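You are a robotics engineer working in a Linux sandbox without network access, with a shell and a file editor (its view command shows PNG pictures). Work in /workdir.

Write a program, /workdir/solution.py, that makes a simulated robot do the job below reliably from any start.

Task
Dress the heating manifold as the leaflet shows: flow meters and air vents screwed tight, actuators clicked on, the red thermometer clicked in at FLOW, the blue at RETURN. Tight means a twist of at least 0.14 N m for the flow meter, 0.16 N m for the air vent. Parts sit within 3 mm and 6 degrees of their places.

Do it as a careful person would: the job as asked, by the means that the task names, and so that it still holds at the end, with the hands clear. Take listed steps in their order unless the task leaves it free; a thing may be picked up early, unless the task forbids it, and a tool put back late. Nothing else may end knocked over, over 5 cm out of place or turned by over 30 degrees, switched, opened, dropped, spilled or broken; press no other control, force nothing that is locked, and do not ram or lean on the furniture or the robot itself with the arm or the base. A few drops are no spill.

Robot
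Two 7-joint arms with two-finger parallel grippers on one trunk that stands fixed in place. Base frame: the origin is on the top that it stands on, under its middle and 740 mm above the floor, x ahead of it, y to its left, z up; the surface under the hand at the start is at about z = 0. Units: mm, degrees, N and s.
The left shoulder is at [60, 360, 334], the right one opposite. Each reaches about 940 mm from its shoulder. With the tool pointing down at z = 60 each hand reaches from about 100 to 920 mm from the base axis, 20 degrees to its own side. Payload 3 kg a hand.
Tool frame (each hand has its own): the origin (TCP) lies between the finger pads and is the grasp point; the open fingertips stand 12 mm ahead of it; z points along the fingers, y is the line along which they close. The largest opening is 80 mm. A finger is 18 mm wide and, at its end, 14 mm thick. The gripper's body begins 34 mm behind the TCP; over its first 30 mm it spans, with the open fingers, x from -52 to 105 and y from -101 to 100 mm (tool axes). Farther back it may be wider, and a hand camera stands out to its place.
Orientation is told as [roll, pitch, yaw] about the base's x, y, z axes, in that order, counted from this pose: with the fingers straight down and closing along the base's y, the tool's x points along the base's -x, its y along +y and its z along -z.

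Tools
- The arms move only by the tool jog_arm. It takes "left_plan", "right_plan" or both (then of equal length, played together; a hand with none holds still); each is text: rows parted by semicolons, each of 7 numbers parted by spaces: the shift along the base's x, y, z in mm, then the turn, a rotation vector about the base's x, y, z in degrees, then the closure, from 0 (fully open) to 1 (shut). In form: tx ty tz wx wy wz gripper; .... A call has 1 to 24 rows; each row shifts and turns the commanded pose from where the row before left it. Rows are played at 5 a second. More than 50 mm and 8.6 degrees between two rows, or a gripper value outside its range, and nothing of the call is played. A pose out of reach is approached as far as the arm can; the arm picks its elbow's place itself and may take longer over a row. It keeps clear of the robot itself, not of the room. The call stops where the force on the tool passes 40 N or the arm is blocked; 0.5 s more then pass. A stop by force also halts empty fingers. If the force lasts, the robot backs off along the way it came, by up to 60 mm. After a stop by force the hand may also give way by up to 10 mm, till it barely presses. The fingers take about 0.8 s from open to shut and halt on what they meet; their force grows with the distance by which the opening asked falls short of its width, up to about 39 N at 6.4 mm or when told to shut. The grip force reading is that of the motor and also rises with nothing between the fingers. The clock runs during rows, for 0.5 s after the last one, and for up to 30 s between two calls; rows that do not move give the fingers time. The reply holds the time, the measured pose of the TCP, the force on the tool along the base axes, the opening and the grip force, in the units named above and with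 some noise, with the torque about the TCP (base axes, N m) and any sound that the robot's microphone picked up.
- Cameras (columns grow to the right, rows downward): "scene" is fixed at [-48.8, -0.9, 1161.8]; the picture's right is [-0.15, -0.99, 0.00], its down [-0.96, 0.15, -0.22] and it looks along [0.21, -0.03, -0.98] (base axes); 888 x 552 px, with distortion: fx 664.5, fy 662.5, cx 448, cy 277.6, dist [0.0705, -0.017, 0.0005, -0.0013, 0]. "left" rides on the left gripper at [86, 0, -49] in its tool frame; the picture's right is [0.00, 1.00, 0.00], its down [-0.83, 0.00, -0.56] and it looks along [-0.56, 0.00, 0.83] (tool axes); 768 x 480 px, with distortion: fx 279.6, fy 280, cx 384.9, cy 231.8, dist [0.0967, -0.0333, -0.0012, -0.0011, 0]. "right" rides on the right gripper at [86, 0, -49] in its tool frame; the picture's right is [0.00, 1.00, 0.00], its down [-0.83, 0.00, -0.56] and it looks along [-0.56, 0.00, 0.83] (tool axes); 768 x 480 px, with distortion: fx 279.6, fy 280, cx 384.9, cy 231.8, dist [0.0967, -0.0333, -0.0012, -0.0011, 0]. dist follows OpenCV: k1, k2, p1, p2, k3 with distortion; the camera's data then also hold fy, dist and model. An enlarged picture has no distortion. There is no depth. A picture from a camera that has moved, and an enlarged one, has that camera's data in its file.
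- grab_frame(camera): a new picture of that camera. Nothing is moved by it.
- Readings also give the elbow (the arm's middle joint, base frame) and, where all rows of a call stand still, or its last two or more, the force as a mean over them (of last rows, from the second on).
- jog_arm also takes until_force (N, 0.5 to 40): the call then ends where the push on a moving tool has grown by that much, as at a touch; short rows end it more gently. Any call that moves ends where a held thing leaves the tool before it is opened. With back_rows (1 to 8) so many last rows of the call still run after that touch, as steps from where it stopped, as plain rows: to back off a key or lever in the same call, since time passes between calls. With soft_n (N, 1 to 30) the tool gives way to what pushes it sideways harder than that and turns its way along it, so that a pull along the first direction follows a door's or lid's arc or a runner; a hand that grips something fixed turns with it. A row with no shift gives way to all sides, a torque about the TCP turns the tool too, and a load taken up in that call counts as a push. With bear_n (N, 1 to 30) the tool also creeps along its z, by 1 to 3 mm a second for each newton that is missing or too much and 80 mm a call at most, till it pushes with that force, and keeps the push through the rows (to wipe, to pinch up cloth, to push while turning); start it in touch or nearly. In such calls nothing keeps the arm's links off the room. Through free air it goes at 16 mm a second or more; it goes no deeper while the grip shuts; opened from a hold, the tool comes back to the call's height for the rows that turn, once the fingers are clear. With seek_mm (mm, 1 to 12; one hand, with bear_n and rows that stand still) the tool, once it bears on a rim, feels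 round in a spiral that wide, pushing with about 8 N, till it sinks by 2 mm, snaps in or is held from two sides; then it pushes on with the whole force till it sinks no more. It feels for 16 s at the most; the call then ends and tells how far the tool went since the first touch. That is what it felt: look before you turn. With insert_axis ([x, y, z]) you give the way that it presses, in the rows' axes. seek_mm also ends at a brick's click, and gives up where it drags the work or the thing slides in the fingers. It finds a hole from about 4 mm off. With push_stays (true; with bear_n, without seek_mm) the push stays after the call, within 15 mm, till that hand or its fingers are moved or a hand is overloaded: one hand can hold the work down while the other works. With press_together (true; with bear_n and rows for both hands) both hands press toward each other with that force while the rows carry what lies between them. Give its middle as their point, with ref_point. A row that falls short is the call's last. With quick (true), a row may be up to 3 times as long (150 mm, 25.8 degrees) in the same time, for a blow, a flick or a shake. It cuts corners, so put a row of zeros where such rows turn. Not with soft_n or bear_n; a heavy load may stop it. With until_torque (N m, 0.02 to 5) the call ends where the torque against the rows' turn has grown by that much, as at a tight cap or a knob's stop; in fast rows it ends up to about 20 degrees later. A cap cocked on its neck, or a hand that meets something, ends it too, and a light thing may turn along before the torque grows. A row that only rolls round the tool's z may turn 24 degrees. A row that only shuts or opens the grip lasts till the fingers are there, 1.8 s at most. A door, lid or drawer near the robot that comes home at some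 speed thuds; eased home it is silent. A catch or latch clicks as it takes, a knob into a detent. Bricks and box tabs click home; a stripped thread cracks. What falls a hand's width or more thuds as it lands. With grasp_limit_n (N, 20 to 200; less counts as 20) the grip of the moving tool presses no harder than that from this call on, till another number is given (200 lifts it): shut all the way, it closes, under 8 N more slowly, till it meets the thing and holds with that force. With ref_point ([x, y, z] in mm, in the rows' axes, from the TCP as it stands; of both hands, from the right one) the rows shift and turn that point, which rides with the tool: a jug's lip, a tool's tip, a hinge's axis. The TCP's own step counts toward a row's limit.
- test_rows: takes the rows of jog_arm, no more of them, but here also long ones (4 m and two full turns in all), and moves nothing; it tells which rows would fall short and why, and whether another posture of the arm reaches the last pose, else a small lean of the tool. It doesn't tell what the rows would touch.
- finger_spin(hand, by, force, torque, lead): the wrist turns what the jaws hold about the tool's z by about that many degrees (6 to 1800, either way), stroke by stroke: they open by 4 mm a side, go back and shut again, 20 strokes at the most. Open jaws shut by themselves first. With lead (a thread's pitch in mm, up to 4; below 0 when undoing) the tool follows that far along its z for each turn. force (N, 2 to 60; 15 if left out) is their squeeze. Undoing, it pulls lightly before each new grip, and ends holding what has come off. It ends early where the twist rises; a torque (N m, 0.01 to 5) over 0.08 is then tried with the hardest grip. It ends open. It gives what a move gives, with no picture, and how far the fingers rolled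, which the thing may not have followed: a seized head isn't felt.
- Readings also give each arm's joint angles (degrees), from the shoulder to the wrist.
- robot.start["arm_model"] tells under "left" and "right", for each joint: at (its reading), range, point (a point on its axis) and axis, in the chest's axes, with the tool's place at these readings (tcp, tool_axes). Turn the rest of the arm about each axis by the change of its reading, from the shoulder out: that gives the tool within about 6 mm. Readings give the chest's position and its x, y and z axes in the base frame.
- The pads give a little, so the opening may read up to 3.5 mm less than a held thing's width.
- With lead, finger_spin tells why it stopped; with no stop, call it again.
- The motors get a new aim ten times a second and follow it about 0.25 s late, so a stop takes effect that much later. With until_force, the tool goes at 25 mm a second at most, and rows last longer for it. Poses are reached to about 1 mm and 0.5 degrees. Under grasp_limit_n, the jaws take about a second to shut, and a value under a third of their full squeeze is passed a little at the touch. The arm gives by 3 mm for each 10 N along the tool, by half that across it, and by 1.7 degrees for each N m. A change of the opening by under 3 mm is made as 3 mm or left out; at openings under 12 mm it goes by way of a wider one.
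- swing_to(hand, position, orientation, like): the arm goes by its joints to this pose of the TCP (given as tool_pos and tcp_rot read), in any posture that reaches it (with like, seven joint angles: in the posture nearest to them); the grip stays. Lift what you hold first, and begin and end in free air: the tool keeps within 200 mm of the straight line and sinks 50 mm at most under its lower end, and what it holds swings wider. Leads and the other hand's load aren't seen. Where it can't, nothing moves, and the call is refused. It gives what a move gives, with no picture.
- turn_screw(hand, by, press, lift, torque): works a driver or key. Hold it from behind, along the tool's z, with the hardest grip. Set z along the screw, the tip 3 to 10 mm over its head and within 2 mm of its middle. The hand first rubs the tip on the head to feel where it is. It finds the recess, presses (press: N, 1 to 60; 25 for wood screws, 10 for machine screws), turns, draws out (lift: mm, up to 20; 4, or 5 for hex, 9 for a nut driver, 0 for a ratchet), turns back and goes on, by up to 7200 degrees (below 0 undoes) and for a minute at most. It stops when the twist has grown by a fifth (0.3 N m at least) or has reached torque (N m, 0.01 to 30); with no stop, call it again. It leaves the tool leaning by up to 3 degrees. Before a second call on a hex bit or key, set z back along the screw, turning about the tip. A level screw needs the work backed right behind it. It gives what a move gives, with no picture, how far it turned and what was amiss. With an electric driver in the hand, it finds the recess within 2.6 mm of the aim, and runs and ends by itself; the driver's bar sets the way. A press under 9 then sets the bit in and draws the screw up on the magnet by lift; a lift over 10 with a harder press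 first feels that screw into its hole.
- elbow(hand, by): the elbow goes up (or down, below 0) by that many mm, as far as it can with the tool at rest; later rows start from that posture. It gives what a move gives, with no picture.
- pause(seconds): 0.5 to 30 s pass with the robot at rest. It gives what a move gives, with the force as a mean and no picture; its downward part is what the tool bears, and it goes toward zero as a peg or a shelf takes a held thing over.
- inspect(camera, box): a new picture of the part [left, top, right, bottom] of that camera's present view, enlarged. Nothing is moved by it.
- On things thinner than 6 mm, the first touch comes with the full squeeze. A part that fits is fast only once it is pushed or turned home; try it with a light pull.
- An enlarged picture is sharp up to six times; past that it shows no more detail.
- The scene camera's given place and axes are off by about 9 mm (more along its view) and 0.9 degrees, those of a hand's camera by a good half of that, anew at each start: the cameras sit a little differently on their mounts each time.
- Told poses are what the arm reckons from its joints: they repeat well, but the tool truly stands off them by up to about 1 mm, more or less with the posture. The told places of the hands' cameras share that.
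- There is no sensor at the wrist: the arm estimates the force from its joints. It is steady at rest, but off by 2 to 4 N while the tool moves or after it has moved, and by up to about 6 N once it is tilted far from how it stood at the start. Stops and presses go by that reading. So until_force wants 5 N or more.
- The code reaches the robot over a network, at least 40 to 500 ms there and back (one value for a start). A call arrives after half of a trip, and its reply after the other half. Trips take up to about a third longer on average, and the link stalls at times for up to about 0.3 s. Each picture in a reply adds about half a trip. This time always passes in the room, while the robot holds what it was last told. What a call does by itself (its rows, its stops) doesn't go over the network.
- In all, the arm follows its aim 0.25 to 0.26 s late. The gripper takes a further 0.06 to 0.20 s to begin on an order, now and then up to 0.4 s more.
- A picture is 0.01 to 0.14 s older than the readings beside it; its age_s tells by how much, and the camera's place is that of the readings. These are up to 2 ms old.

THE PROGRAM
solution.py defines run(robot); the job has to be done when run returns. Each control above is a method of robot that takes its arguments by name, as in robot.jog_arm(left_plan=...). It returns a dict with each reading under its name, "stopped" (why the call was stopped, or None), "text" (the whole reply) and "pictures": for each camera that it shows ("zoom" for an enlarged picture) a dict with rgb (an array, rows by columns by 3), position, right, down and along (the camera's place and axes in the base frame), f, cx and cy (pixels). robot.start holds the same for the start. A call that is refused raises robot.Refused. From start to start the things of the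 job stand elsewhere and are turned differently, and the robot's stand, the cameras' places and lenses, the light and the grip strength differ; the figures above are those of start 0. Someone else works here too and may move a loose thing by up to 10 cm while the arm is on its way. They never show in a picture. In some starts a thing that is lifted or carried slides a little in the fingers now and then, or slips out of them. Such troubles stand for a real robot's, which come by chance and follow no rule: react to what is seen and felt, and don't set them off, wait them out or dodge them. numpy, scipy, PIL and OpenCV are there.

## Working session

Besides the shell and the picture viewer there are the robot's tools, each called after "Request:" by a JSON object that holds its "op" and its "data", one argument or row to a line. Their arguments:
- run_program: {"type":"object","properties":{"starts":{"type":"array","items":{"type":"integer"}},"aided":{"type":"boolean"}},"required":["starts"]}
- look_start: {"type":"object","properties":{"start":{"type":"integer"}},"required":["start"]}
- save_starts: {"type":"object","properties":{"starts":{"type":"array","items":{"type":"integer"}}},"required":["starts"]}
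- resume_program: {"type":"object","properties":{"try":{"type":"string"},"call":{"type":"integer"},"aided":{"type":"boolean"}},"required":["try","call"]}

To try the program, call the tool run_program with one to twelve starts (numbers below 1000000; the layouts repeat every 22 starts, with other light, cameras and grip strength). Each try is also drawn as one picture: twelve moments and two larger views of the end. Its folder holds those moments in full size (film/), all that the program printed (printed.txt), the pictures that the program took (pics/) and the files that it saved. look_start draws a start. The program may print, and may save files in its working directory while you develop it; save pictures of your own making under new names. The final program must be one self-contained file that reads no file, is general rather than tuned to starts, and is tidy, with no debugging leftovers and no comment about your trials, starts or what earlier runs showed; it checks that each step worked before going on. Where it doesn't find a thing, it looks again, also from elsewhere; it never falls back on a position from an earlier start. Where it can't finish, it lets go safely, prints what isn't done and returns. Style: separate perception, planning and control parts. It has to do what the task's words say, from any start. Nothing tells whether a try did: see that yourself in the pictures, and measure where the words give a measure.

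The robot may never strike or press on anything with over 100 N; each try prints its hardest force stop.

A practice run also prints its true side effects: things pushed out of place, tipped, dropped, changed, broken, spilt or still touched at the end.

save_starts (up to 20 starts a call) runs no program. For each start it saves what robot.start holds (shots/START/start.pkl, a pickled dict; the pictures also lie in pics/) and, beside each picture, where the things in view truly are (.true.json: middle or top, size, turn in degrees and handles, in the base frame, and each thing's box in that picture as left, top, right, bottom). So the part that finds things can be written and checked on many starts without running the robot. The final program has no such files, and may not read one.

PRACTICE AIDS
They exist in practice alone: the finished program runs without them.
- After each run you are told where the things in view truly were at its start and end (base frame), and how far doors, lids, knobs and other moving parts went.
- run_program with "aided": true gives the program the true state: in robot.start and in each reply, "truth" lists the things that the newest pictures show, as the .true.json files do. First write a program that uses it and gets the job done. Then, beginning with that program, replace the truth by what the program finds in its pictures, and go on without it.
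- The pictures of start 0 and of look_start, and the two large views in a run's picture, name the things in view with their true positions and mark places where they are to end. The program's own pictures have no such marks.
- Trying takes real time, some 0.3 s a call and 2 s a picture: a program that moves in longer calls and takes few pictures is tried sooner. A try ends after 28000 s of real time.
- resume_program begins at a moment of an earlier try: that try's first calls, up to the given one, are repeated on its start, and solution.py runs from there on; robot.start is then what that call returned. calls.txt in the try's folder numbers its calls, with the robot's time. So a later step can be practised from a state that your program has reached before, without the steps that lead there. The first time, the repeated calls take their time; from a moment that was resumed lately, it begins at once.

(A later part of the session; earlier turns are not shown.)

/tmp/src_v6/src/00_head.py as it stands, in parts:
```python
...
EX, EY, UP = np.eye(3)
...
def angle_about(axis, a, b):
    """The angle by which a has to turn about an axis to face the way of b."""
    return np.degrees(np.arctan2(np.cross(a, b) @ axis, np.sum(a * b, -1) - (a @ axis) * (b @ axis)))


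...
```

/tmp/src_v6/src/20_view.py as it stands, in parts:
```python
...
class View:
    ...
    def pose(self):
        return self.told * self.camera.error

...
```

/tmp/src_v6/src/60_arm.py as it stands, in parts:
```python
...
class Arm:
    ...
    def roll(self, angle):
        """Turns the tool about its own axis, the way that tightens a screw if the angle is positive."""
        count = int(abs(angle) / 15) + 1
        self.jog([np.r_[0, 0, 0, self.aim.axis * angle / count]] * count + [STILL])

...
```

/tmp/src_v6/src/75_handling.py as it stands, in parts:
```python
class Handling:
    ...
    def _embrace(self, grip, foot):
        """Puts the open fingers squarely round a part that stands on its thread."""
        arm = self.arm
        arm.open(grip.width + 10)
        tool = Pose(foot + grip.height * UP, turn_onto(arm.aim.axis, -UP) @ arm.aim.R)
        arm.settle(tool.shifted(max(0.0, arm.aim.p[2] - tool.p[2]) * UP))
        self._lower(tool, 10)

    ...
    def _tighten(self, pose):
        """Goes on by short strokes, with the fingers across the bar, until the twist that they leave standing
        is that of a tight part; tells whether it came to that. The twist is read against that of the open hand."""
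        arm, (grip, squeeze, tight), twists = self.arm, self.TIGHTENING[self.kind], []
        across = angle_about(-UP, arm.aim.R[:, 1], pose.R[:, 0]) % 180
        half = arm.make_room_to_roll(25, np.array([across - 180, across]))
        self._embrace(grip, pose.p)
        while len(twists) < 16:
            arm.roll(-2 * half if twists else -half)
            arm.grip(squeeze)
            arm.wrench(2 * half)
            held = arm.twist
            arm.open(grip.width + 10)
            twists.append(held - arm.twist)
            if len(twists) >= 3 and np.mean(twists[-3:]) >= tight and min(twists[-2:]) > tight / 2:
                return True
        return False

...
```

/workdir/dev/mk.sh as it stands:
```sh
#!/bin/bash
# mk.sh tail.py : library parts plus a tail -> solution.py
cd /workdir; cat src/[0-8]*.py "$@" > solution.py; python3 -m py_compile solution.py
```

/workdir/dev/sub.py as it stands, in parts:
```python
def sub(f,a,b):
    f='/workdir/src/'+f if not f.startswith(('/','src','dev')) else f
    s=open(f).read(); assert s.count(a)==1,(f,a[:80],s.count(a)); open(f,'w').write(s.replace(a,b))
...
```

View /workdir/runs/062_start82/film.png

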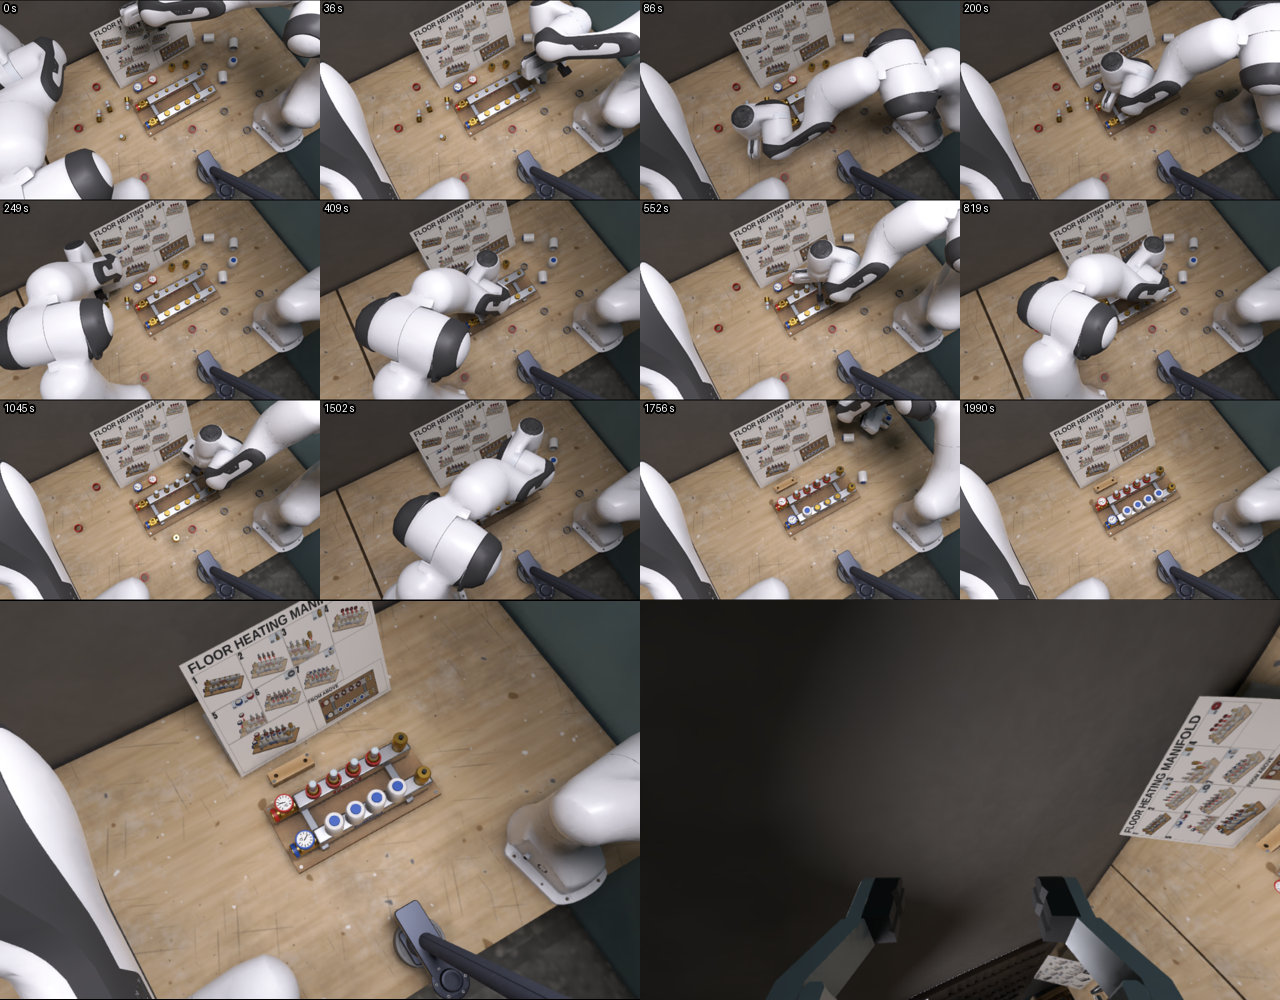

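```bash
cd /workdir && dev/L 062_start82 385 440 | cut -c1-260; cat dev/tight.py
```

```text
[385]   locate_resting air vent d=[-0.5 -0.   0. ] ang=0.0 s=0.88
[386]   jog_arm r  t=902 [ 456.8 -166.3   94.2] F [ 0.3 -0.9  1. ] w 45.5 q7 25.7 T 0.08 
[387] * jog_arm r {'until_force': 14} t=905 [ 457.  -166.1   37.3] F [0.6 1.3 1.3] w 45.5 q7 25.3 T 0.09 
[388] * jog_arm r {'grasp_limit_n': 200} t=907 [ 456.9 -166.    36.9] F [1.5 1.1 1.3] w 31.5 q7 25.3 T 0.02 
[389] * jog_arm r {'until_force': 22} t=910 [ 456.2 -167.2  101.8] F [ 0.2  0.6 -1.3] w 31.5 q7 25.7 T -0.25 
[390]   swing_to r  t=912 [ 375.1 -180.2  162. ] F [ 1.6  0.4 -0.7] w 31.5 q7 -18.5 T -0.03 
[391]   jog_arm r  t=913 [ 375.4 -180.2  162. ] F [ 1.5  0.3 -0.6] w 31.5 q7 -18.5 T -0.03 
[392]   locate_held d=[ 0.3 -1.3 -0.6] ang=[0.1 0.7 0. ] s=0.69
[393]   locate_guide d=[ 0.1  0.2 -0. ]
[394] * jog_arm r {'until_force': 16} t=916 [ 374.9 -180.   119.4] F [-0.7  0.5  0.3] w 31.5 q7 -18.9 T -0.06 
[395]   jog_arm r  t=917 [ 374.8 -180.   119.4] F [-0.7  0.5  0.3] w 31.5 q7 -18.9 T -0.06 
[396] * jog_arm r {'bear_n': 8} t=921 [ 375.  -179.8  107.3] F [-1.4 -2.5  7.4] w 31.5 q7 -19.1 T 0.06 
[397]   jog_arm r  t=922 [ 375.  -179.8  107.3] F [ 0.7 -1.1  1.4] w 42.5 q7 -19.1 T 0.08 
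[398]   jog_arm r  t=923 [ 376.6 -180.7  106. ] F [ 0.6 -1.6  1.4] w 42.5 q7 -18.5 T 0.01 
[399]   jog_arm r  t=924 [ 375.6 -180.2  107.6] F [ 1.  -0.3  0.2] w 42.5 q7 -18.4 T -0.14 
[400] * jog_arm r {'until_force': 10} t=925 [ 375.7 -180.2  107.6] F [ 1.  -0.3  0.2] w 42.5 q7 -18.4 T -0.14 
[403]   jog_arm r  t=926 [ 375.7 -180.2  107.6] F [ 1.  -0.3  0.1] w 42.5 q7 -18.4 T -0.13 
[404] * finger_spin r {'by': 899, 'force': 15, 'lead': 1.5} t=991 [ 375.  -180.1  102.8] F [ 0.5 -0.7  0.6] w 48.8 q7 -21.4 T -0.03 fingers rolled: 899.0 | strokes: 7
[405] * finger_spin r {'by': 480, 'force': 15, 'lead': 1.5, 'torque': 0.25} t=1018 [ 374.7 -179.9  101.9] F [-0.6  0.3  0.1] w 48.5 q7 -78.4 T -0.07 fingers rolled: 175.0 | strokes: 4 | stop
[408]   jog_arm r  t=1019 [ 374.8 -179.9  101.9] F [ 0.1  0.6 -0.5] w 48.5 q7 -61.9 T -0.07 
[409]   jog_arm r  t=1020 [ 374.7 -179.9  101.8] F [ 0.   0.6 -0.5] w 42.5 q7 -62.0 T -0.08 
[410]   jog_arm r  t=1021 [ 376.4 -180.6  103.3] F [-0.5 -0.6 -0.7] w 42.5 q7 -61.4 T -0.05 
[411] * jog_arm r {'until_force': 10} t=1022 [ 376.3 -180.6  103.3] F [-0.4 -0.6 -0.9] w 42.5 q7 -61.4 T -0.06 
[412]   jog_arm r  t=1023 [ 376.3 -180.6  103.1] F [0.  0.1 0.9] w 42.5 q7 -86.3 T -0.3 
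[413] * jog_arm r {'grasp_limit_n': 31} t=1025 [ 375.4 -181.1  103.1] F [-4.7 -1.1  1.9] w 31.5 q7 -86.3 T -0.28 
[414]   jog_arm r  t=1027 [ 375.2 -180.2  103.2] F [-3.8  0.8  0.3] w 31.5 q7 -36.8 T 0.29 
[415]   jog_arm r  t=1029 [ 376.4 -181.   103.4] F [-1.   0.5  0.6] w 42.2 q7 -36.6 T -0.24 
[416]   jog_arm r  t=1030 [ 376.5 -181.   103.4] F [-1.6  1.1  0.9] w 42.2 q7 -86.4 T 0.04 
[417] * jog_arm r {'grasp_limit_n': 31} t=1032 [ 375.7 -181.2  102.7] F [-1.6 -4.   0.8] w 31.5 q7 -86.5 T 0.04 
[418] * jog_arm r  t=1033 [ 375.  -180.6  103.2] F [-0.6  0.4 -0.6] w 31.5 q7 -43.8 T -0.09 stopped in row 5 (right hand): the force on the tool passed its limit at 40 N (the readings are fr
[419]   jog_arm r  t=1034 [ 375.  -180.6  103.2] F [ 0.3  0.8 -0.7] w 42.5 q7 -43.8 T -0.1 
[420]   jog_arm r  t=1036 [ 375.  -180.5  102.8] F [1.3 0.  0.9] w 42.5 q7 -94.2 T -0.04 
[421] * jog_arm r {'grasp_limit_n': 31} t=1037 [ 375.3 -180.4  102.9] F [ 1.1 -0.2  1. ] w 31.5 q7 -94.1 T -0.02 
[422] * jog_arm r  t=1038 [ 375.  -179.7  103. ] F [-0.7  0.  -0.6] w 31.5 q7 -84.0 T -0.02 stopped in row 3 (right hand): the force on the tool passed its limit at 40 N (the readings are fr
[423]   jog_arm r  t=1040 [ 375.  -179.8  103. ] F [-0.8 -0.7 -0.7] w 42.5 q7 -84.0 T -0.01 
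[424]   jog_arm r  t=1041 [ 375.  -179.6  102.7] F [-0.3  1.  -1. ] w 42.5 q7 -133.8 T -0.02 
[425] * jog_arm r {'grasp_limit_n': 31} t=1042 [ 374.9 -180.   102.7] F [-1.   0.4 -1.2] w 31.5 q7 -133.8 T -0.04 
[426]   jog_arm r  t=1045 [ 374.8 -179.2  103.3] F [-2.8  1.2  1.4] w 31.2 q7 -84.7 T 0.4 
[427]   jog_arm r  t=1046 [ 374.8 -179.2  103.3] F [ 0.5 -1.   0.2] w 42.2 q7 -83.8 T -0.03 
[428]   jog_arm r  t=1048 [ 374.6 -180.1  102.9] F [-0.1 -1.6 -0.1] w 42.2 q7 -133.9 T -0.05 
[429] * jog_arm r {'grasp_limit_n': 31} t=1049 [ 374.8 -179.9  103. ] F [ 0.  -1.2  0.2] w 31.5 q7 -133.8 T -0.11 
[430]   jog_arm r  t=1052 [ 375.  -179.6  103.4] F [ 0.6 -1.1 -1. ] w 31.2 q7 -84.6 T 0.58 
[431]   jog_arm r  t=1053 [ 375.  -179.6  103.3] F [ 1.  -1.  -1.2] w 42.2 q7 -83.7 T -0.01 
[432]   jog_arm r  t=1054 [ 375.  -179.6  103.3] F [ 0.9 -1.  -1.2] w 46.2 q7 -83.7 T -0.01 
[433]   jog_arm r  t=1055 [ 374.  -179.9  161.6] F [-0.8  0.5 -1.3] w 46.2 q7 -87.3 T -0.06 
[434]   locate_fitted air vent d=[-0.  -0.4 -0.3] ang=0.7 s=0.86
[434] MOVE air vent at RETURN left h37 t0 s0 r0 [181.2  49.3  27. ] tilt 0 -> [ 285.6 -180.2   93.5] cost 0.6 0.1 cpu 104
[435]   swing_to r  t=1058 [ 530.6 -186.   467.9] F [ 0.8  1.6 -1.2] w 46.2 q7 -87.7 T -0.11 
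[436]   swing_to r  t=1060 [ 384.8 -331.3  915.1] F [-0.4  1.8 -3.1] w 46.2 q7 -89.8 T -0.22 
[437]   jog_arm l  t=1062 [385.9 387.9 915.1] F [-0.4  1.2  0.7] w 46.0 q7 -89.0 T -0.21 
[438]   swing_to l  t=1064 [293.6  -1.5 198.9] F [0.2 0.3 1.8] w 46.0 q7 -82.4 T 0.12 
[439]   swing_to l  t=1065 [181.2  49.8 101.9] F [ 0.  -0.3  2.1] w 46.0 q7 -82.2 T 0.0 
[440]   jog_arm l  t=1066 [181.6  49.5 101.9] F [ 0.  -0.1  2.4] w 46.0 q7 -82.5 T 0.06 
import re,sys,glob,numpy as np
for d in sorted(sum((glob.glob('/workdir/runs/'+a+'*') for a in sys.argv[1:]),[])):
    L=[l for l in open(d+'/log.txt')]; cur=None; out=[]
    T=lambda l: float(re.search(r' T (-?[\d.]+)',l)[1])
    for i,l in enumerate(L):
        if 'MOVE' in l: cur=[l.split('MOVE ')[1].split(' h')[0],[],[],[]]; out.append(cur)
        if re.search(r"grasp_limit_n': (40|3\d)\}",l) and i+2<len(L) and ' T ' in L[i+2]:
            cur[1].append(round(T(L[i+1])-T(L[i+2]),2)); cur[2].append(T(L[i+1])); cur[3].append(float(re.search(r' w ([\d.]+)',L[i+1])[1]))
    print(d.split('/')[-1])
    for n,r,h,w in out:
        if r: print('  %-24s n=%2d mean %.2f held %.2f w %.1f'%(n,len(r),np.mean(r),np.mean(h),np.mean(w)),r)
```

```bash
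cd /workdir && python3 - <<'E'
import sys; sys.path.insert(0,'dev')
from sub import *
sub('src/75_handling.py','''        self._embrace(grip, pose.p)
        while len(twists) < 16:
            arm.roll(-2 * half if twists else -half)
''','''        self._embrace(grip, pose.p)
        middle = arm.aim.R[:, 0]
        while len(twists) < 16:
            arm.roll(angle_about(-UP, arm.aim.R[:, 0], middle) - half)
''')
E
grep -l "crack" runs/*/log.txt | head; cat dev/cover.py; ls dev dev/worlds; python3 dev/tight.py 062
```

```text
# cover.py KIND N : rolled parts, and whether there is a grip for them
exec(open('/workdir/dev/eval_plan.py').read().split("if __name__")[0])
from collections import Counter
KIND={'a':ACTUATOR,'v':VENT,'m':METER,'r':RING,'c':COLLAR,'t':RED_DIAL}
def setup(n,kind):
    w=world_of(f'/workdir/dev/worlds/{n}.pkl'); S=leaflet_steps(w.manifold); i=max(i for i,s in enumerate(S) if s.kind is kind)
    w.parts=[Part(s.kind,s.pose,True) for s in S[:i]]; return w,S[i]
def names(w):
    N=['stand']*3+['base']*8+['bars']*4+['bracket']*2+['board','rack','back wall','east wall','next','sheet','props']; return N
def rolled(w,kind,rng):
    F=w.furniture(); O=Obstacles(F); m=w.manifold
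    while True:
        p=np.array([rng.uniform(200,590),m.pose.p[1]+rng.uniform(-520,450),0]); h=rng.uniform(0,360)
        def at(p,h): return kind.resting(m.ground(p),h,kind.tilts[0] if kind not in (RING,COLLAR) else 0)
        def free(P): return O.gap(load_points(kind,P.shifted(.6*UP)),far=1)>0
        if not free(at(p,h)): continue
        far=rng.exponential(110 if kind in (ACTUATOR,VENT) else 70); way=direction(h+90) if kind in (ACTUATOR,VENT) else direction(rng.uniform(0,360)); lev=m.ground(p)[2]
        for d in np.arange(0,min(far,450),2):
            q=p+2*way
            if m.ground(q)[2]>lev or not free(at(q,h)):
                if rng.random()<.6:   # it pivots into line with what it met
                    for _ in range(25):
                        c=[(pp,hh) for hh in (h+3,h-3) for pp in [p+1.0*way] if free(at(pp,hh)) and m.ground(pp)[2]<=lev]
                        if not c: break
                        p,h=c[0]
                b=p-rng.choice([0,0,rng.uniform(0,15)])*way
                if free(at(b,h)): p=b
                break
            p=q; lev=m.ground(p)[2]
        if p[0]<-80: continue
        P=at(p,h); pts=load_points(kind,P.shifted(.6*UP)); D=[s.distance(pts).min() for s in F]; N=names(w)
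        near=N[int(np.argmin(D))] if min(D)<40 else 'open'
        if lev==10: x=m.pose.local(p)[0]; near='between' if 16<x<74 else 'on board'
        return P,near
LAY=sorted(int(os.path.basename(f)[:-4]) for f in glob.glob('/workdir/dev/worlds/*.pkl'))
def trial(a):
    k,i=a; kind=KIND[k]; rng=np.random.default_rng(i); n=LAY[i%len(LAY)]; w,seat=setup(n,kind); P,near=rolled(w,kind,rng)
    part=Part(kind,P); w.parts.append(part); t=time.time()
    s=0 if near=='open' and abs(P.p[1])<560 else Planner(w,seat).strain(part,P,3)
    return i,n,near,s,part.middle,heading_of(P.axis),w.manifold.pose.local(part.middle),time.time()-t
if __name__=='__main__':
    for k in sys.argv[1]:
        with Pool(2) as p: R=p.map(trial,[(k,i) for i in range(int(sys.argv[2]))],chunksize=4)
        tot=Counter(r[2] for r in R); bad=Counter(r[2] for r in R if r[3]==np.inf)
        print(KIND[k].name,'no grip: %d of %d'%(sum(bad.values()),len(R)),{n:f'{bad[n]}/{t}' for n,t in tot.most_common()},'max time %.1f'%max(r[-1] for r in R))
        pickle.dump(R,open(f'/tmp/cover_{k}.pkl','wb'))
        if len(sys.argv)>3:
            for r in sorted(R,key=lambda r:r[2]):
                if r[3]==np.inf: print('   ',r[0],r[1],r[2],r[4].round(),round(r[5]),'local',r[6].round()[:2])
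dev:
L
base.py
cal.py
cal2.py
cands.py
closeups.py
collect.py
cover.py
cover2.py
d_left0.npy
d_left0b.npy
eval_find.py
eval_held.py
eval_plan.py
fit0.py
fit_manifold.py
held_cases.py
jm.py
lathe_tmp.py
lg.sh
log.py
look.py
meas.py
mk.sh
mont.py
off.py
ortho.py
overlay_fix.py
resume.json
see.py
shape_fit.py
slips.py
st.py
steps.py
sub.py
t_hook.py
t_j.py
t_job.py
t_look.py
t_mech.py
t_pos.py
t_route.py
t_survey.py
t_x.py
t_x2.py
t_x_tight.py
tight.py
why.py
why2.py
worlds
x_base.py

dev/worlds:
0.pkl
1.pkl
10.pkl
11.pkl
12.pkl
13.pkl
14.pkl
15.pkl
16.pkl
17.pkl
18.pkl
19.pkl
2.pkl
20.pkl
21.pkl
3.pkl
4.pkl
5.pkl
6.pkl
7.pkl
8.pkl
9.pkl
062_start81
  flow meter 1 right       n= 3 mean 0.23 held 0.09 w 22.7 [0.27, 0.23, 0.2]
  flow meter 2 left        n= 3 mean 0.27 held 0.28 w 22.7 [0.25, 0.25, 0.31]
  flow meter 3 left        n= 3 mean 0.25 held 0.23 w 23.0 [0.23, 0.28, 0.25]
  flow meter 4 right       n= 3 mean 0.32 held 0.21 w 23.0 [0.23, 0.39, 0.35]
  air vent at FLOW right   n= 3 mean 0.45 held 0.47 w 31.4 [0.44, 0.45, 0.47]
  air vent at RETURN left  n= 3 mean 0.35 held 0.32 w 31.4 [0.3, 0.45, 0.3]
062_start82
  flow meter 1 right       n= 3 mean 0.21 held 0.16 w 22.8 [0.25, 0.13, 0.24]
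  flow meter 2 left        n= 3 mean 0.34 held 0.38 w 23.0 [0.33, 0.34, 0.36]
  flow meter 3 right       n= 3 mean 0.27 held 0.20 w 22.8 [0.27, 0.24, 0.31]
  flow meter 4 left        n= 3 mean 0.24 held 0.21 w 22.9 [0.26, 0.2, 0.26]
  air vent at FLOW right   n= 5 mean 0.31 held 0.23 w 31.4 [0.53, 0.01, -0.01, 0.43, 0.59]
  air vent at RETURN left  n= 3 mean 0.48 held 0.39 w 31.0 [0.47, 0.45, 0.52]
062_start83
  flow meter 1 right       n= 3 mean 0.22 held 0.11 w 22.4 [0.21, 0.23, 0.21]
  flow meter 2 left        n= 3 mean 0.24 held 0.31 w 23.0 [0.22, 0.26, 0.24]
  flow meter 3 left        n= 3 mean 0.22 held 0.31 w 22.7 [0.24, 0.18, 0.24]
  flow meter 4 left        n= 3 mean 0.22 held 0.34 w 23.0 [0.32, 0.17, 0.16]
  air vent at FLOW left    n= 3 mean 0.35 held 0.48 w 31.3 [0.37, 0.36, 0.33]
  air vent at RETURN left  n= 3 mean 0.43 held 0.47 w 31.5 [0.39, 0.39, 0.51]
062_start84
  flow meter 1 right       n= 3 mean 0.31 held 0.37 w 23.1 [0.28, 0.32, 0.34]
  flow meter 2 right       n= 3 mean 0.23 held 0.14 w 23.0 [0.24, 0.24, 0.22]
  flow meter 3 right       n= 3 mean 0.19 held 0.16 w 23.1 [0.16, 0.2, 0.21]
  flow meter 4 right       n= 3 mean 0.20 held 0.15 w 23.1 [0.19, 0.22, 0.2]
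  air vent at FLOW left    n= 3 mean 0.51 held 0.57 w 31.3 [0.47, 0.55, 0.52]
  air vent at RETURN left  n= 3 mean 0.35 held 0.45 w 31.3 [0.39, 0.33, 0.34]
062_start85
  flow meter 1 right       n= 3 mean 0.21 held 0.28 w 22.7 [0.2, 0.21, 0.22]
  flow meter 2 right       n= 3 mean 0.20 held 0.26 w 23.1 [0.17, 0.21, 0.22]
  flow meter 3 left        n= 4 mean 0.12 held 0.29 w 22.9 [-0.03, 0.22, 0.13, 0.18]
  flow meter 4 right       n= 3 mean 0.29 held 0.43 w 23.0 [0.32, 0.31, 0.24]
  air vent at FLOW left    n= 3 mean 0.48 held 0.68 w 31.3 [0.51, 0.36, 0.57]
  air vent at RETURN left  n= 3 mean 0.39 held 0.51 w 31.3 [0.46, 0.27, 0.43]
```

```bash
cd /workdir && dev/mk.sh dev/log.py dev/t_job.py && echo ok
```

```text
ok
```

Request:
{"op": "run_program", "data": {
  "starts": [86,87,90,88,71]
}}

```text
start 86: the program ran to its end; ended at 2536 s after 1190 calls; force stops 0; side effects: none; picture: runs/063_start86/film.png
truly, at the start (base frame, mm): locking collar middle [75.0, -61.0, 8.0], turned -60.0 degrees; adapter ring middle [440.0, -525.0, 6.0], turned 131.0 degrees; locking collar middle [354.0, 300.0, 8.0], turned 40.0 degrees; adapter ring middle [188.0, -213.0, 6.0], turned -103.0 degrees; locking collar middle [102.0, 139.0, 8.0], turned 72.0 degrees; adapter ring middle [200.0, -432.0, 6.0], turned -69.0 degrees; locking collar middle [551.0, 153.0, 8.0], turned 82.0 degrees; adapter ring middle [170.0, -491.0, 6.0], turned -87.0 degrees; flow meter middle [306.0, 102.0, 11.0], turned -171.0 degrees; valve actuator middle [339.0, -360.0, 21.0], turned -94.0 degrees; flow meter middle [248.0, 154.0, 11.0], turned -166.0 degrees; valve actuator middle [329.0, -451.0, 21.0], turned -140.0 degrees; flow meter middle [392.0, 133.0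, 28.0], turned -111.0 degrees; valve actuator middle [430.0, -380.0, 21.0], turned -41.0 degrees; flow meter middle [468.0, 133.0, 11.0], turned -88.0 degrees; valve actuator middle [588.0, -436.0, 21.0], turned -131.0 degrees
truly, at the end (base frame, mm): locking collar middle [374.0, -215.0, 74.0], turned -67.0 degrees; adapter ring middle [285.0, -65.0, 72.0], turned -108.0 degrees; locking collar middle [374.0, -65.0, 74.0], turned 58.0 degrees; locking collar middle [375.0, -165.0, 74.0], turned -114.0 degrees; locking collar middle [374.0, -115.0, 74.0], turned 3.0 degrees; flow meter middle [375.0, -215.0, 94.0], turned -55.0 degrees; valve actuator middle [285.0, -215.0, 93.0], turned -74.0 degrees; flow meter middle [375.0, -165.0, 94.0], turned -94.0 degrees; valve actuator middle [285.0, -165.0, 93.0], turned 14.0 degrees; flow meter middle [375.0, -65.0, 94.0], turned -118.0 degrees; valve actuator middle [285.0, -65.0, 93.0], turned 49.0 degrees; flow meter middle [375.0, -115.0, 94.0], turned 30.0 degrees; valve actuator middle [285.0, -115.0, 93.0], turned 53.0 degrees; air vent middle [375.0, -280.0, 93.0], turned -99.0 degrees; red thermometer middle [375.0, 4.0, 84.0], turned -84.0 degrees; air vent middle [285.0, -280.0, 93.0], turned -24.0 degrees
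Trying again: the flow meter slipped out of the fingers.
Trying again: the air vent slipped out of the fingers.
Trying again: the air vent slipped out of the fingers.
Trying again: the actuator slipped out of the fingers.
The manifold is dressed.
calls 1189 t 2535.5 cpu 217

start 87: the program ran to its end; ended at 2200 s after 975 calls; force stops 0; side effects: none; picture: runs/063_start87/film.png
truly, at the start (base frame, mm): locking collar middle [180.0, -117.0, 8.0], turned 32.0 degrees; adapter ring middle [213.0, -429.0, 6.0], turned -177.0 degrees; locking collar middle [178.0, 210.0, 8.0], turned -161.0 degrees; adapter ring middle [352.0, -574.0, 6.0], turned 105.0 degrees; locking collar middle [166.0, 118.0, 8.0], turned -85.0 degrees; adapter ring middle [171.0, -248.0, 6.0], turned -14.0 degrees; locking collar middle [394.0, 210.0, 8.0], turned 13.0 degrees; adapter ring middle [441.0, -426.0, 6.0], turned 96.0 degrees; flow meter middle [250.0, 88.0, 11.0], turned 20.0 degrees; valve actuator middle [359.0, -394.0, 27.0], turned -116.0 degrees; flow meter middle [257.0, 299.0, 11.0], turned 89.0 degrees; valve actuator middle [351.0, -491.0, 21.0], turned -90.0 degrees; flow meter middle [462.0, 117.0, 11.0], turned 137.0 degrees; valve actuator middle [484.0, -335.0, 27.0], turned -98.0 degrees; flow meter middle [442.0, 281.0, 11.0], turned 38.0 degrees; valve actuator middle [455.0, -490.0, 21.0], turned -117.0 degrees
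truly, at the end (base frame, mm): locking collar middle [375.0, -215.0, 74.0], turned 132.0 degrees; adapter ring middle [285.0, -215.0, 72.0], turned -145.0 degrees; locking collar middle [375.0, -115.0, 74.0], turned 88.0 degrees; adapter ring middle [285.0, -115.0, 72.0], turned -175.0 degrees; locking collar middle [375.0, -165.0, 74.0], turned 33.0 degrees; adapter ring middle [285.0, -65.0, 72.0], turned -158.0 degrees; locking collar middle [375.0, -66.0, 74.0], turned -106.0 degrees; adapter ring middle [285.0, -165.0, 72.0], turned -125.0 degrees; flow meter middle [375.0, -165.0, 94.0], turned -7.0 degrees; valve actuator middle [285.0, -115.0, 93.0], turned -64.0 degrees; flow meter middle [375.0, -215.0, 94.0], turned 73.0 degrees; valve actuator middle [285.0, -165.0, 93.0], turned 24.0 degrees; flow meter middle [375.0, -115.0, 94.0], turned 139.0 degrees; valve actuator middle [285.0, -65.0, 93.0], turned -1.0 degrees; flow meter middle [375.0, -65.0, 94.0], turned 85.0 degrees; valve actuator middle [285.0, -215.0, 93.0], turned 24.0 degrees
Trying again: the flow meter slipped out of the fingers.
The manifold is dressed.
calls 975 t 2199.8 cpu 188

start 90: the program ran to its end; ended at 2494 s after 1222 calls; force stops 0; side effects: none; picture: runs/063_start90/film.png
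truly, at the start (base frame, mm): locking collar middle [285.0, 201.0, 8.0], turned 41.0 degrees; locking collar middle [176.0, -33.0, 8.0], turned 33.0 degrees; adapter ring middle [324.0, -466.0, 6.0], turned -85.0 degrees; locking collar middle [171.0, -163.0, 8.0], turned 88.0 degrees; adapter ring middle [158.0, -252.0, 6.0], turned 19.0 degrees; locking collar middle [117.0, 198.0, 8.0], turned 152.0 degrees; adapter ring middle [436.0, -235.0, 6.0], turned -11.0 degrees; flow meter middle [290.0, 112.0, 11.0], turned 57.0 degrees; valve actuator middle [252.0, -410.0, 21.0], turned 106.0 degrees; flow meter middle [515.0, 206.0, 11.0], turned 55.0 degrees; valve actuator middle [321.0, -590.0, 21.0], turned -18.0 degrees; flow meter middle [388.0, 115.0, 11.0], turned 127.0 degrees; valve actuator middle [546.0, -408.0, 21.0], turned -149.0 degrees; flow meter middle [400.0, 239.0, 11.0], turned 170.0 degrees; valve actuator middle [453.0, -417.0, 21.0], turned -80.0 degrees; air vent middle [483.0, -160.0, 16.0], turned -26.0 degrees
truly, at the end (base frame, mm): locking collar middle [375.0, -64.0, 74.0], turned 64.0 degrees; locking collar middle [375.0, -114.0, 74.0], turned 52.0 degrees; locking collar middle [376.0, -166.0, 74.0], turned -67.0 degrees; adapter ring middle [285.0, -216.0, 72.0], turned 119.0 degrees; locking collar middle [374.0, -215.0, 74.0], turned 133.0 degrees; flow meter middle [375.0, -65.0, 94.0], turned -25.0 degrees; valve actuator middle [285.0, -165.0, 93.0], turned -34.0 degrees; flow meter middle [375.0, -115.0, 94.0], turned -56.0 degrees; valve actuator middle [285.0, -115.0, 93.0], turned 92.0 degrees; flow meter middle [375.0, -215.0, 94.0], turned 71.0 degrees; valve actuator middle [285.0, -215.0, 93.0], turned 84.0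 degrees; flow meter middle [375.0, -165.0, 94.0], turned 82.0 degrees; valve actuator middle [285.0, -65.0, 93.0], turned 57.0 degrees; air vent middle [285.0, -280.0, 93.0], turned -154.0 degrees; red thermometer middle [375.0, 4.0, 84.0], turned 157.0 degrees; air vent middle [375.0, -280.0, 93.0], turned 135.0 degrees
Trying again: the flow meter slipped out of the fingers.
Trying again: the flow meter slipped out of the fingers.
Trying again: the left arm does not get to its place.
Trying again: the actuator slipped out of the fingers.
The manifold is dressed.
calls 1216 t 2494.1 cpu 226

start 88: the program ran to its end; ended at 2055 s after 988 calls; force stops 1, the hardest at 40 N; side effects: none; picture: runs/063_start88/film.png
truly, at the start (base frame, mm): locking collar middle [149.0, 119.0, 8.0], turned 125.0 degrees; adapter ring middle [254.0, -422.0, 6.0], turned 124.0 degrees; locking collar middle [90.0, 160.0, 8.0], turned -8.0 degrees; adapter ring middle [172.0, -166.0, 6.0], turned -134.0 degrees; locking collar middle [213.0, 142.0, 8.0], turned -172.0 degrees; adapter ring middle [585.0, -314.0, 6.0], turned 143.0 degrees; locking collar middle [177.0, 25.0, 8.0], turned -61.0 degrees; adapter ring middle [294.0, -322.0, 6.0], turned -150.0 degrees; flow meter middle [353.0, 126.0, 11.0], turned 136.0 degrees; valve actuator middle [368.0, -325.0, 27.0], turned -66.0 degrees; flow meter middle [213.0, 209.0, 11.0], turned -69.0 degrees; valve actuator middle [377.0, -410.0, 21.0], turned -35.0 degrees; flow meter middle [454.0, 182.0, 11.0], turned 139.0 degrees; valve actuator middle [478.0, -328.0, 21.0], turned -125.0 degrees; flow meter middle [328.0, 299.0, 11.0], turned -170.0 degrees; valve actuator middle [515.0, -504.0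, 21.0], turned -98.0 degrees
truly, at the end (base frame, mm): locking collar middle [376.0, -115.0, 74.0], turned -137.0 degrees; adapter ring middle [285.0, -114.0, 72.0], turned -46.0 degrees; locking collar middle [375.0, -165.0, 74.0], turned -47.0 degrees; adapter ring middle [285.0, -15.0, 72.0], turned -138.0 degrees; locking collar middle [375.0, -65.0, 74.0], turned 76.0 degrees; adapter ring middle [285.0, -165.0, 72.0], turned 65.0 degrees; locking collar middle [376.0, -15.0, 74.0], turned -151.0 degrees; adapter ring middle [285.0, -66.0, 72.0], turned 31.0 degrees; flow meter middle [375.0, -165.0, 94.0], turned -99.0 degrees; valve actuator middle [285.0, -15.0, 93.0], turned 30.0 degrees; flow meter middle [375.0, -115.0, 94.0], turned -83.0 degrees; valve actuator middle [285.0, -65.0, 93.0], turned 61.0 degrees; flow meter middle [375.0, -65.0, 94.0], turned -41.0 degrees; valve actuator middle [285.0, -115.0, 93.0], turned -56.0 degrees; flow meter middle [375.0, -15.0, 94.0], turned -128.0 degrees; valve actuator middle [285.0, -165.0, 93.0], turned 44.0 degrees
The manifold is dressed.
calls 988 t 2055.1 cpu 166

start 71: the program ran to its end; ended at 2303 s after 1105 calls; force stops 1, the hardest at 40 N; side effects: none; picture: runs/063_start71/film.png
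truly, at the start (base frame, mm): locking collar middle [77.0, 241.0, 8.0], turned 19.0 degrees; adapter ring middle [190.0, -63.0, 6.0], turned 35.0 degrees; locking collar middle [214.0, 336.0, 8.0], turned -160.0 degrees; adapter ring middle [213.0, -248.0, 6.0], turned 145.0 degrees; locking collar middle [561.0, 159.0, 8.0], turned -147.0 degrees; adapter ring middle [454.0, -497.0, 6.0], turned 129.0 degrees; locking collar middle [174.0, 107.0, 8.0], turned 153.0 degrees; flow meter middle [365.0, 119.0, 11.0], turned -28.0 degrees; valve actuator middle [236.0, -361.0, 21.0], turned 171.0 degrees; flow meter middle [363.0, 265.0, 11.0], turned 68.0 degrees; valve actuator middle [328.0, -356.0, 21.0], turned -165.0 degrees; flow meter middle [336.0, 192.0, 28.0], turned -56.0 degrees; valve actuator middle [411.0, -312.0, 27.0], turned -90.0 degrees; flow meter middle [548.0, 230.0, 11.0], turned 148.0 degrees; valve actuator middle [333.0, -519.0, 21.0], turned 109.0 degrees; air vent middle [487.0, -130.0, 27.0], turned -85.0 degrees
truly, at the end (base frame, mm): locking collar middle [375.0, -165.0, 74.0], turned 10.0 degrees; adapter ring middle [285.0, -115.0, 72.0], turned 156.0 degrees; locking collar middle [375.0, -115.0, 74.0], turned 120.0 degrees; locking collar middle [375.0, -65.0, 74.0], turned -169.0 degrees; locking collar middle [375.0, -15.0, 74.0], turned -89.0 degrees; adapter ring middle [285.0, -166.0, 72.0], turned -75.0 degrees; flow meter middle [375.0, -115.0, 94.0], turned -20.0 degrees; valve actuator middle [285.0, -165.0, 93.0], turned -50.0 degrees; flow meter middle [375.0, -65.0, 94.0], turned 11.0 degrees; valve actuator middle [285.0, -115.0, 93.0], turned -15.0 degrees; flow meter middle [375.0, -15.0, 94.0], turned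 -61.0 degrees; valve actuator middle [285.0, -15.0, 93.0], turned 157.0 degrees; flow meter middle [375.0, -165.0, 94.0], turned -76.0 degrees; valve actuator middle [285.0, -65.0, 93.0], turned 152.0 degrees; air vent middle [375.0, -230.0, 93.0], turned 161.0 degrees; red thermometer middle [375.0, 54.0, 84.0], turned -155.0 degrees
Trying again: the red thermometer slipped out of the fingers.
Trying again: the air vent is not where it was expected.
Trying again: the fingers met something on their way to the actuator.
The manifold is dressed.
calls 1102 t 2302.7 cpu 189
```

```bash
cd /workdir; grep -n "passed its limit" runs/063_start*/log.txt | cut -c1-300; grep -n "TROUBLE" runs/063_start*/log.txt | cut -c1-200; cat dev/closeups.py | head -30
```

```text
runs/063_start71/log.txt:968:[970] * jog_arm l {'until_force': 14} t=2082 [ 323.  -351.7   30.2] F [-0.6 -0.1  1.6] w 48.8 q7 60.7 T 0.03 stopped in row 2 (left hand): the force on the tool passed its limit at 40 N (the readings are from after the stop); the commanded pose is now the measured one
runs/063_start88/log.txt:691:[709] * jog_arm l  t=1610 [284.  -65.5  78.4] F [-0.6  0.2  0.8] w 47.5 q7 -75.9 T -0.07 stopped in row 1 (left hand): the force on the tool passed its limit at 40 N (the readings are from after the stop); the commanded pose is now the measured one
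runs/063_start71/log.txt:44:[59] TROUBLE the red thermometer slipped out of the fingers
runs/063_start71/log.txt:158:[174] TROUBLE swing_to was refused: it found no way there; nothing moved
runs/063_start71/log.txt:454:[475] TROUBLE the air vent is not where it was expected
runs/063_start71/log.txt:918:[924] TROUBLE swing_to was refused: it found no way there; nothing moved
runs/063_start71/log.txt:969:[970] TROUBLE the fingers met something on their way to the actuator
runs/063_start71/log.txt:1063:[1061] TROUBLE swing_to was refused: it found no way there; nothing moved
runs/063_start86/log.txt:214:[230] TROUBLE swing_to was refused: it found no way there; nothing moved
runs/063_start86/log.txt:225:[238] TROUBLE the flow meter slipped out of the fingers
runs/063_start86/log.txt:413:[427] TROUBLE the air vent slipped out of the fingers
runs/063_start86/log.txt:433:[446] TROUBLE the air vent slipped out of the fingers
runs/063_start86/log.txt:1136:[1130] TROUBLE the actuator slipped out of the fingers
runs/063_start87/log.txt:247:[263] TROUBLE the flow meter slipped out of the fingers
runs/063_start90/log.txt:136:[153] TROUBLE swing_to was refused: it found no way there; nothing moved
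runs/063_start90/log.txt:178:[191] TROUBLE the flow meter slipped out of the fingers
runs/063_start90/log.txt:314:[332] TROUBLE swing_to was refused: it found no way there; nothing moved
runs/063_start90/log.txt:318:[334] TROUBLE swing_to was refused: it found no way there; nothing moved
runs/063_start90/log.txt:344:[356] TROUBLE the flow meter slipped out of the fingers
runs/063_start90/log.txt:412:[421] TROUBLE the left arm does not get to its place
runs/063_start90/log.txt:883:[888] TROUBLE swing_to was refused: it found no way there; nothing moved
runs/063_start90/log.txt:886:[889] TROUBLE swing_to was refused: it found no way there; nothing moved
runs/063_start90/log.txt:888:[889] TROUBLE swing_to was refused: it found no way there; nothing moved
runs/063_start90/log.txt:1117:[1106] TROUBLE the actuator slipped out of the fingers
# closeups.py RUNS: scores of the first close-up of each move on a grey part
exec(open('/workdir/dev/st.py').read())
def cases(run):
    d=glob.glob(f'/workdir/runs/{run}*')[0]; L=open(d+'/log.txt').read().split('\n'); wid=80; mv=None
    calls=[int(l.split()[0]) for l in open(d+'/calls.txt') if l.split() and l.split()[-1] in('inspect','grab_frame')]
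    fs=sorted((f for f in glob.glob(d+'/pics/*.png') if '/000_' not in f),key=lambda f:int(os.path.basename(f).split('_')[0]))
    if len(fs)!=len(calls): return
    first=True
    for i,l in enumerate(L):
        if m:=re.search(r' w ([\d.]+) q7',l): wid=float(m[1])
        if m:=re.match(r'\[(\d+)\] MOVE .* (left|right) .*?\[(.*?)\] tilt',l): mv=(0 if first else int(m[1]),m[2],np.array(m[3].split(),float)); first=False
        elif mv and (m:=re.match(r'\[(\d+)\]   locate_resting .* s=([\d.]+)',l)):
            try: w,A=state(run,mv[0])
            except Exception as e: mv=None; continue
            D=pickle.load(open(d+(f'/state{mv[0]:04d}.pkl' if mv[0] else '/world.pkl'),'rb')); c=Camera(); e=D['cams'][mv[1]]; c.error=Pose(*e[:2]); c.table=e[2]
            part=min(w.parts,key=lambda p:np.linalg.norm(p.middle-mv[2]))
            v=load(fs[calls.index(int(m[1]))],c,w.furniture()+[s for p in w.parts if p is not part for s in p.solids],wid)
            yield int(m[1]),w,part,v,float(m[2]),any('not where' in x for x in L[i+1:i+3]); mv=None
if __name__=='__main__':
  for run in sys.argv[1:]:
    for call,w,part,v,s,lost in cases(run):
        k=part.kind
        if not k.grey and not lost and s>.6: continue
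        def sc(p):
            pose,s=locate_resting(v,k,p,w.manifold); return '%.2f c%.2f e%.2f f%.2f'%(s,colour_match(v,k,pose,IN_PLACE)[0][0],edge_match(v,k,pose,IN_PLACE,.5)[0],edge_match(v,k,pose,IN_PLACE,.3)[0])
        t=round(angle_between(part.pose.axis,UP)); o=f'{run} {call} {k.name} {t} {"LOST" if lost else "ok"} {sc(part.pose)}'
        if k is ACTUATOR: o+=' | flip '+sc(k.resting(w.manifold.ground(part.middle),heading_of(-part.pose.axis),180-t))
        print(o,flush=True)
```

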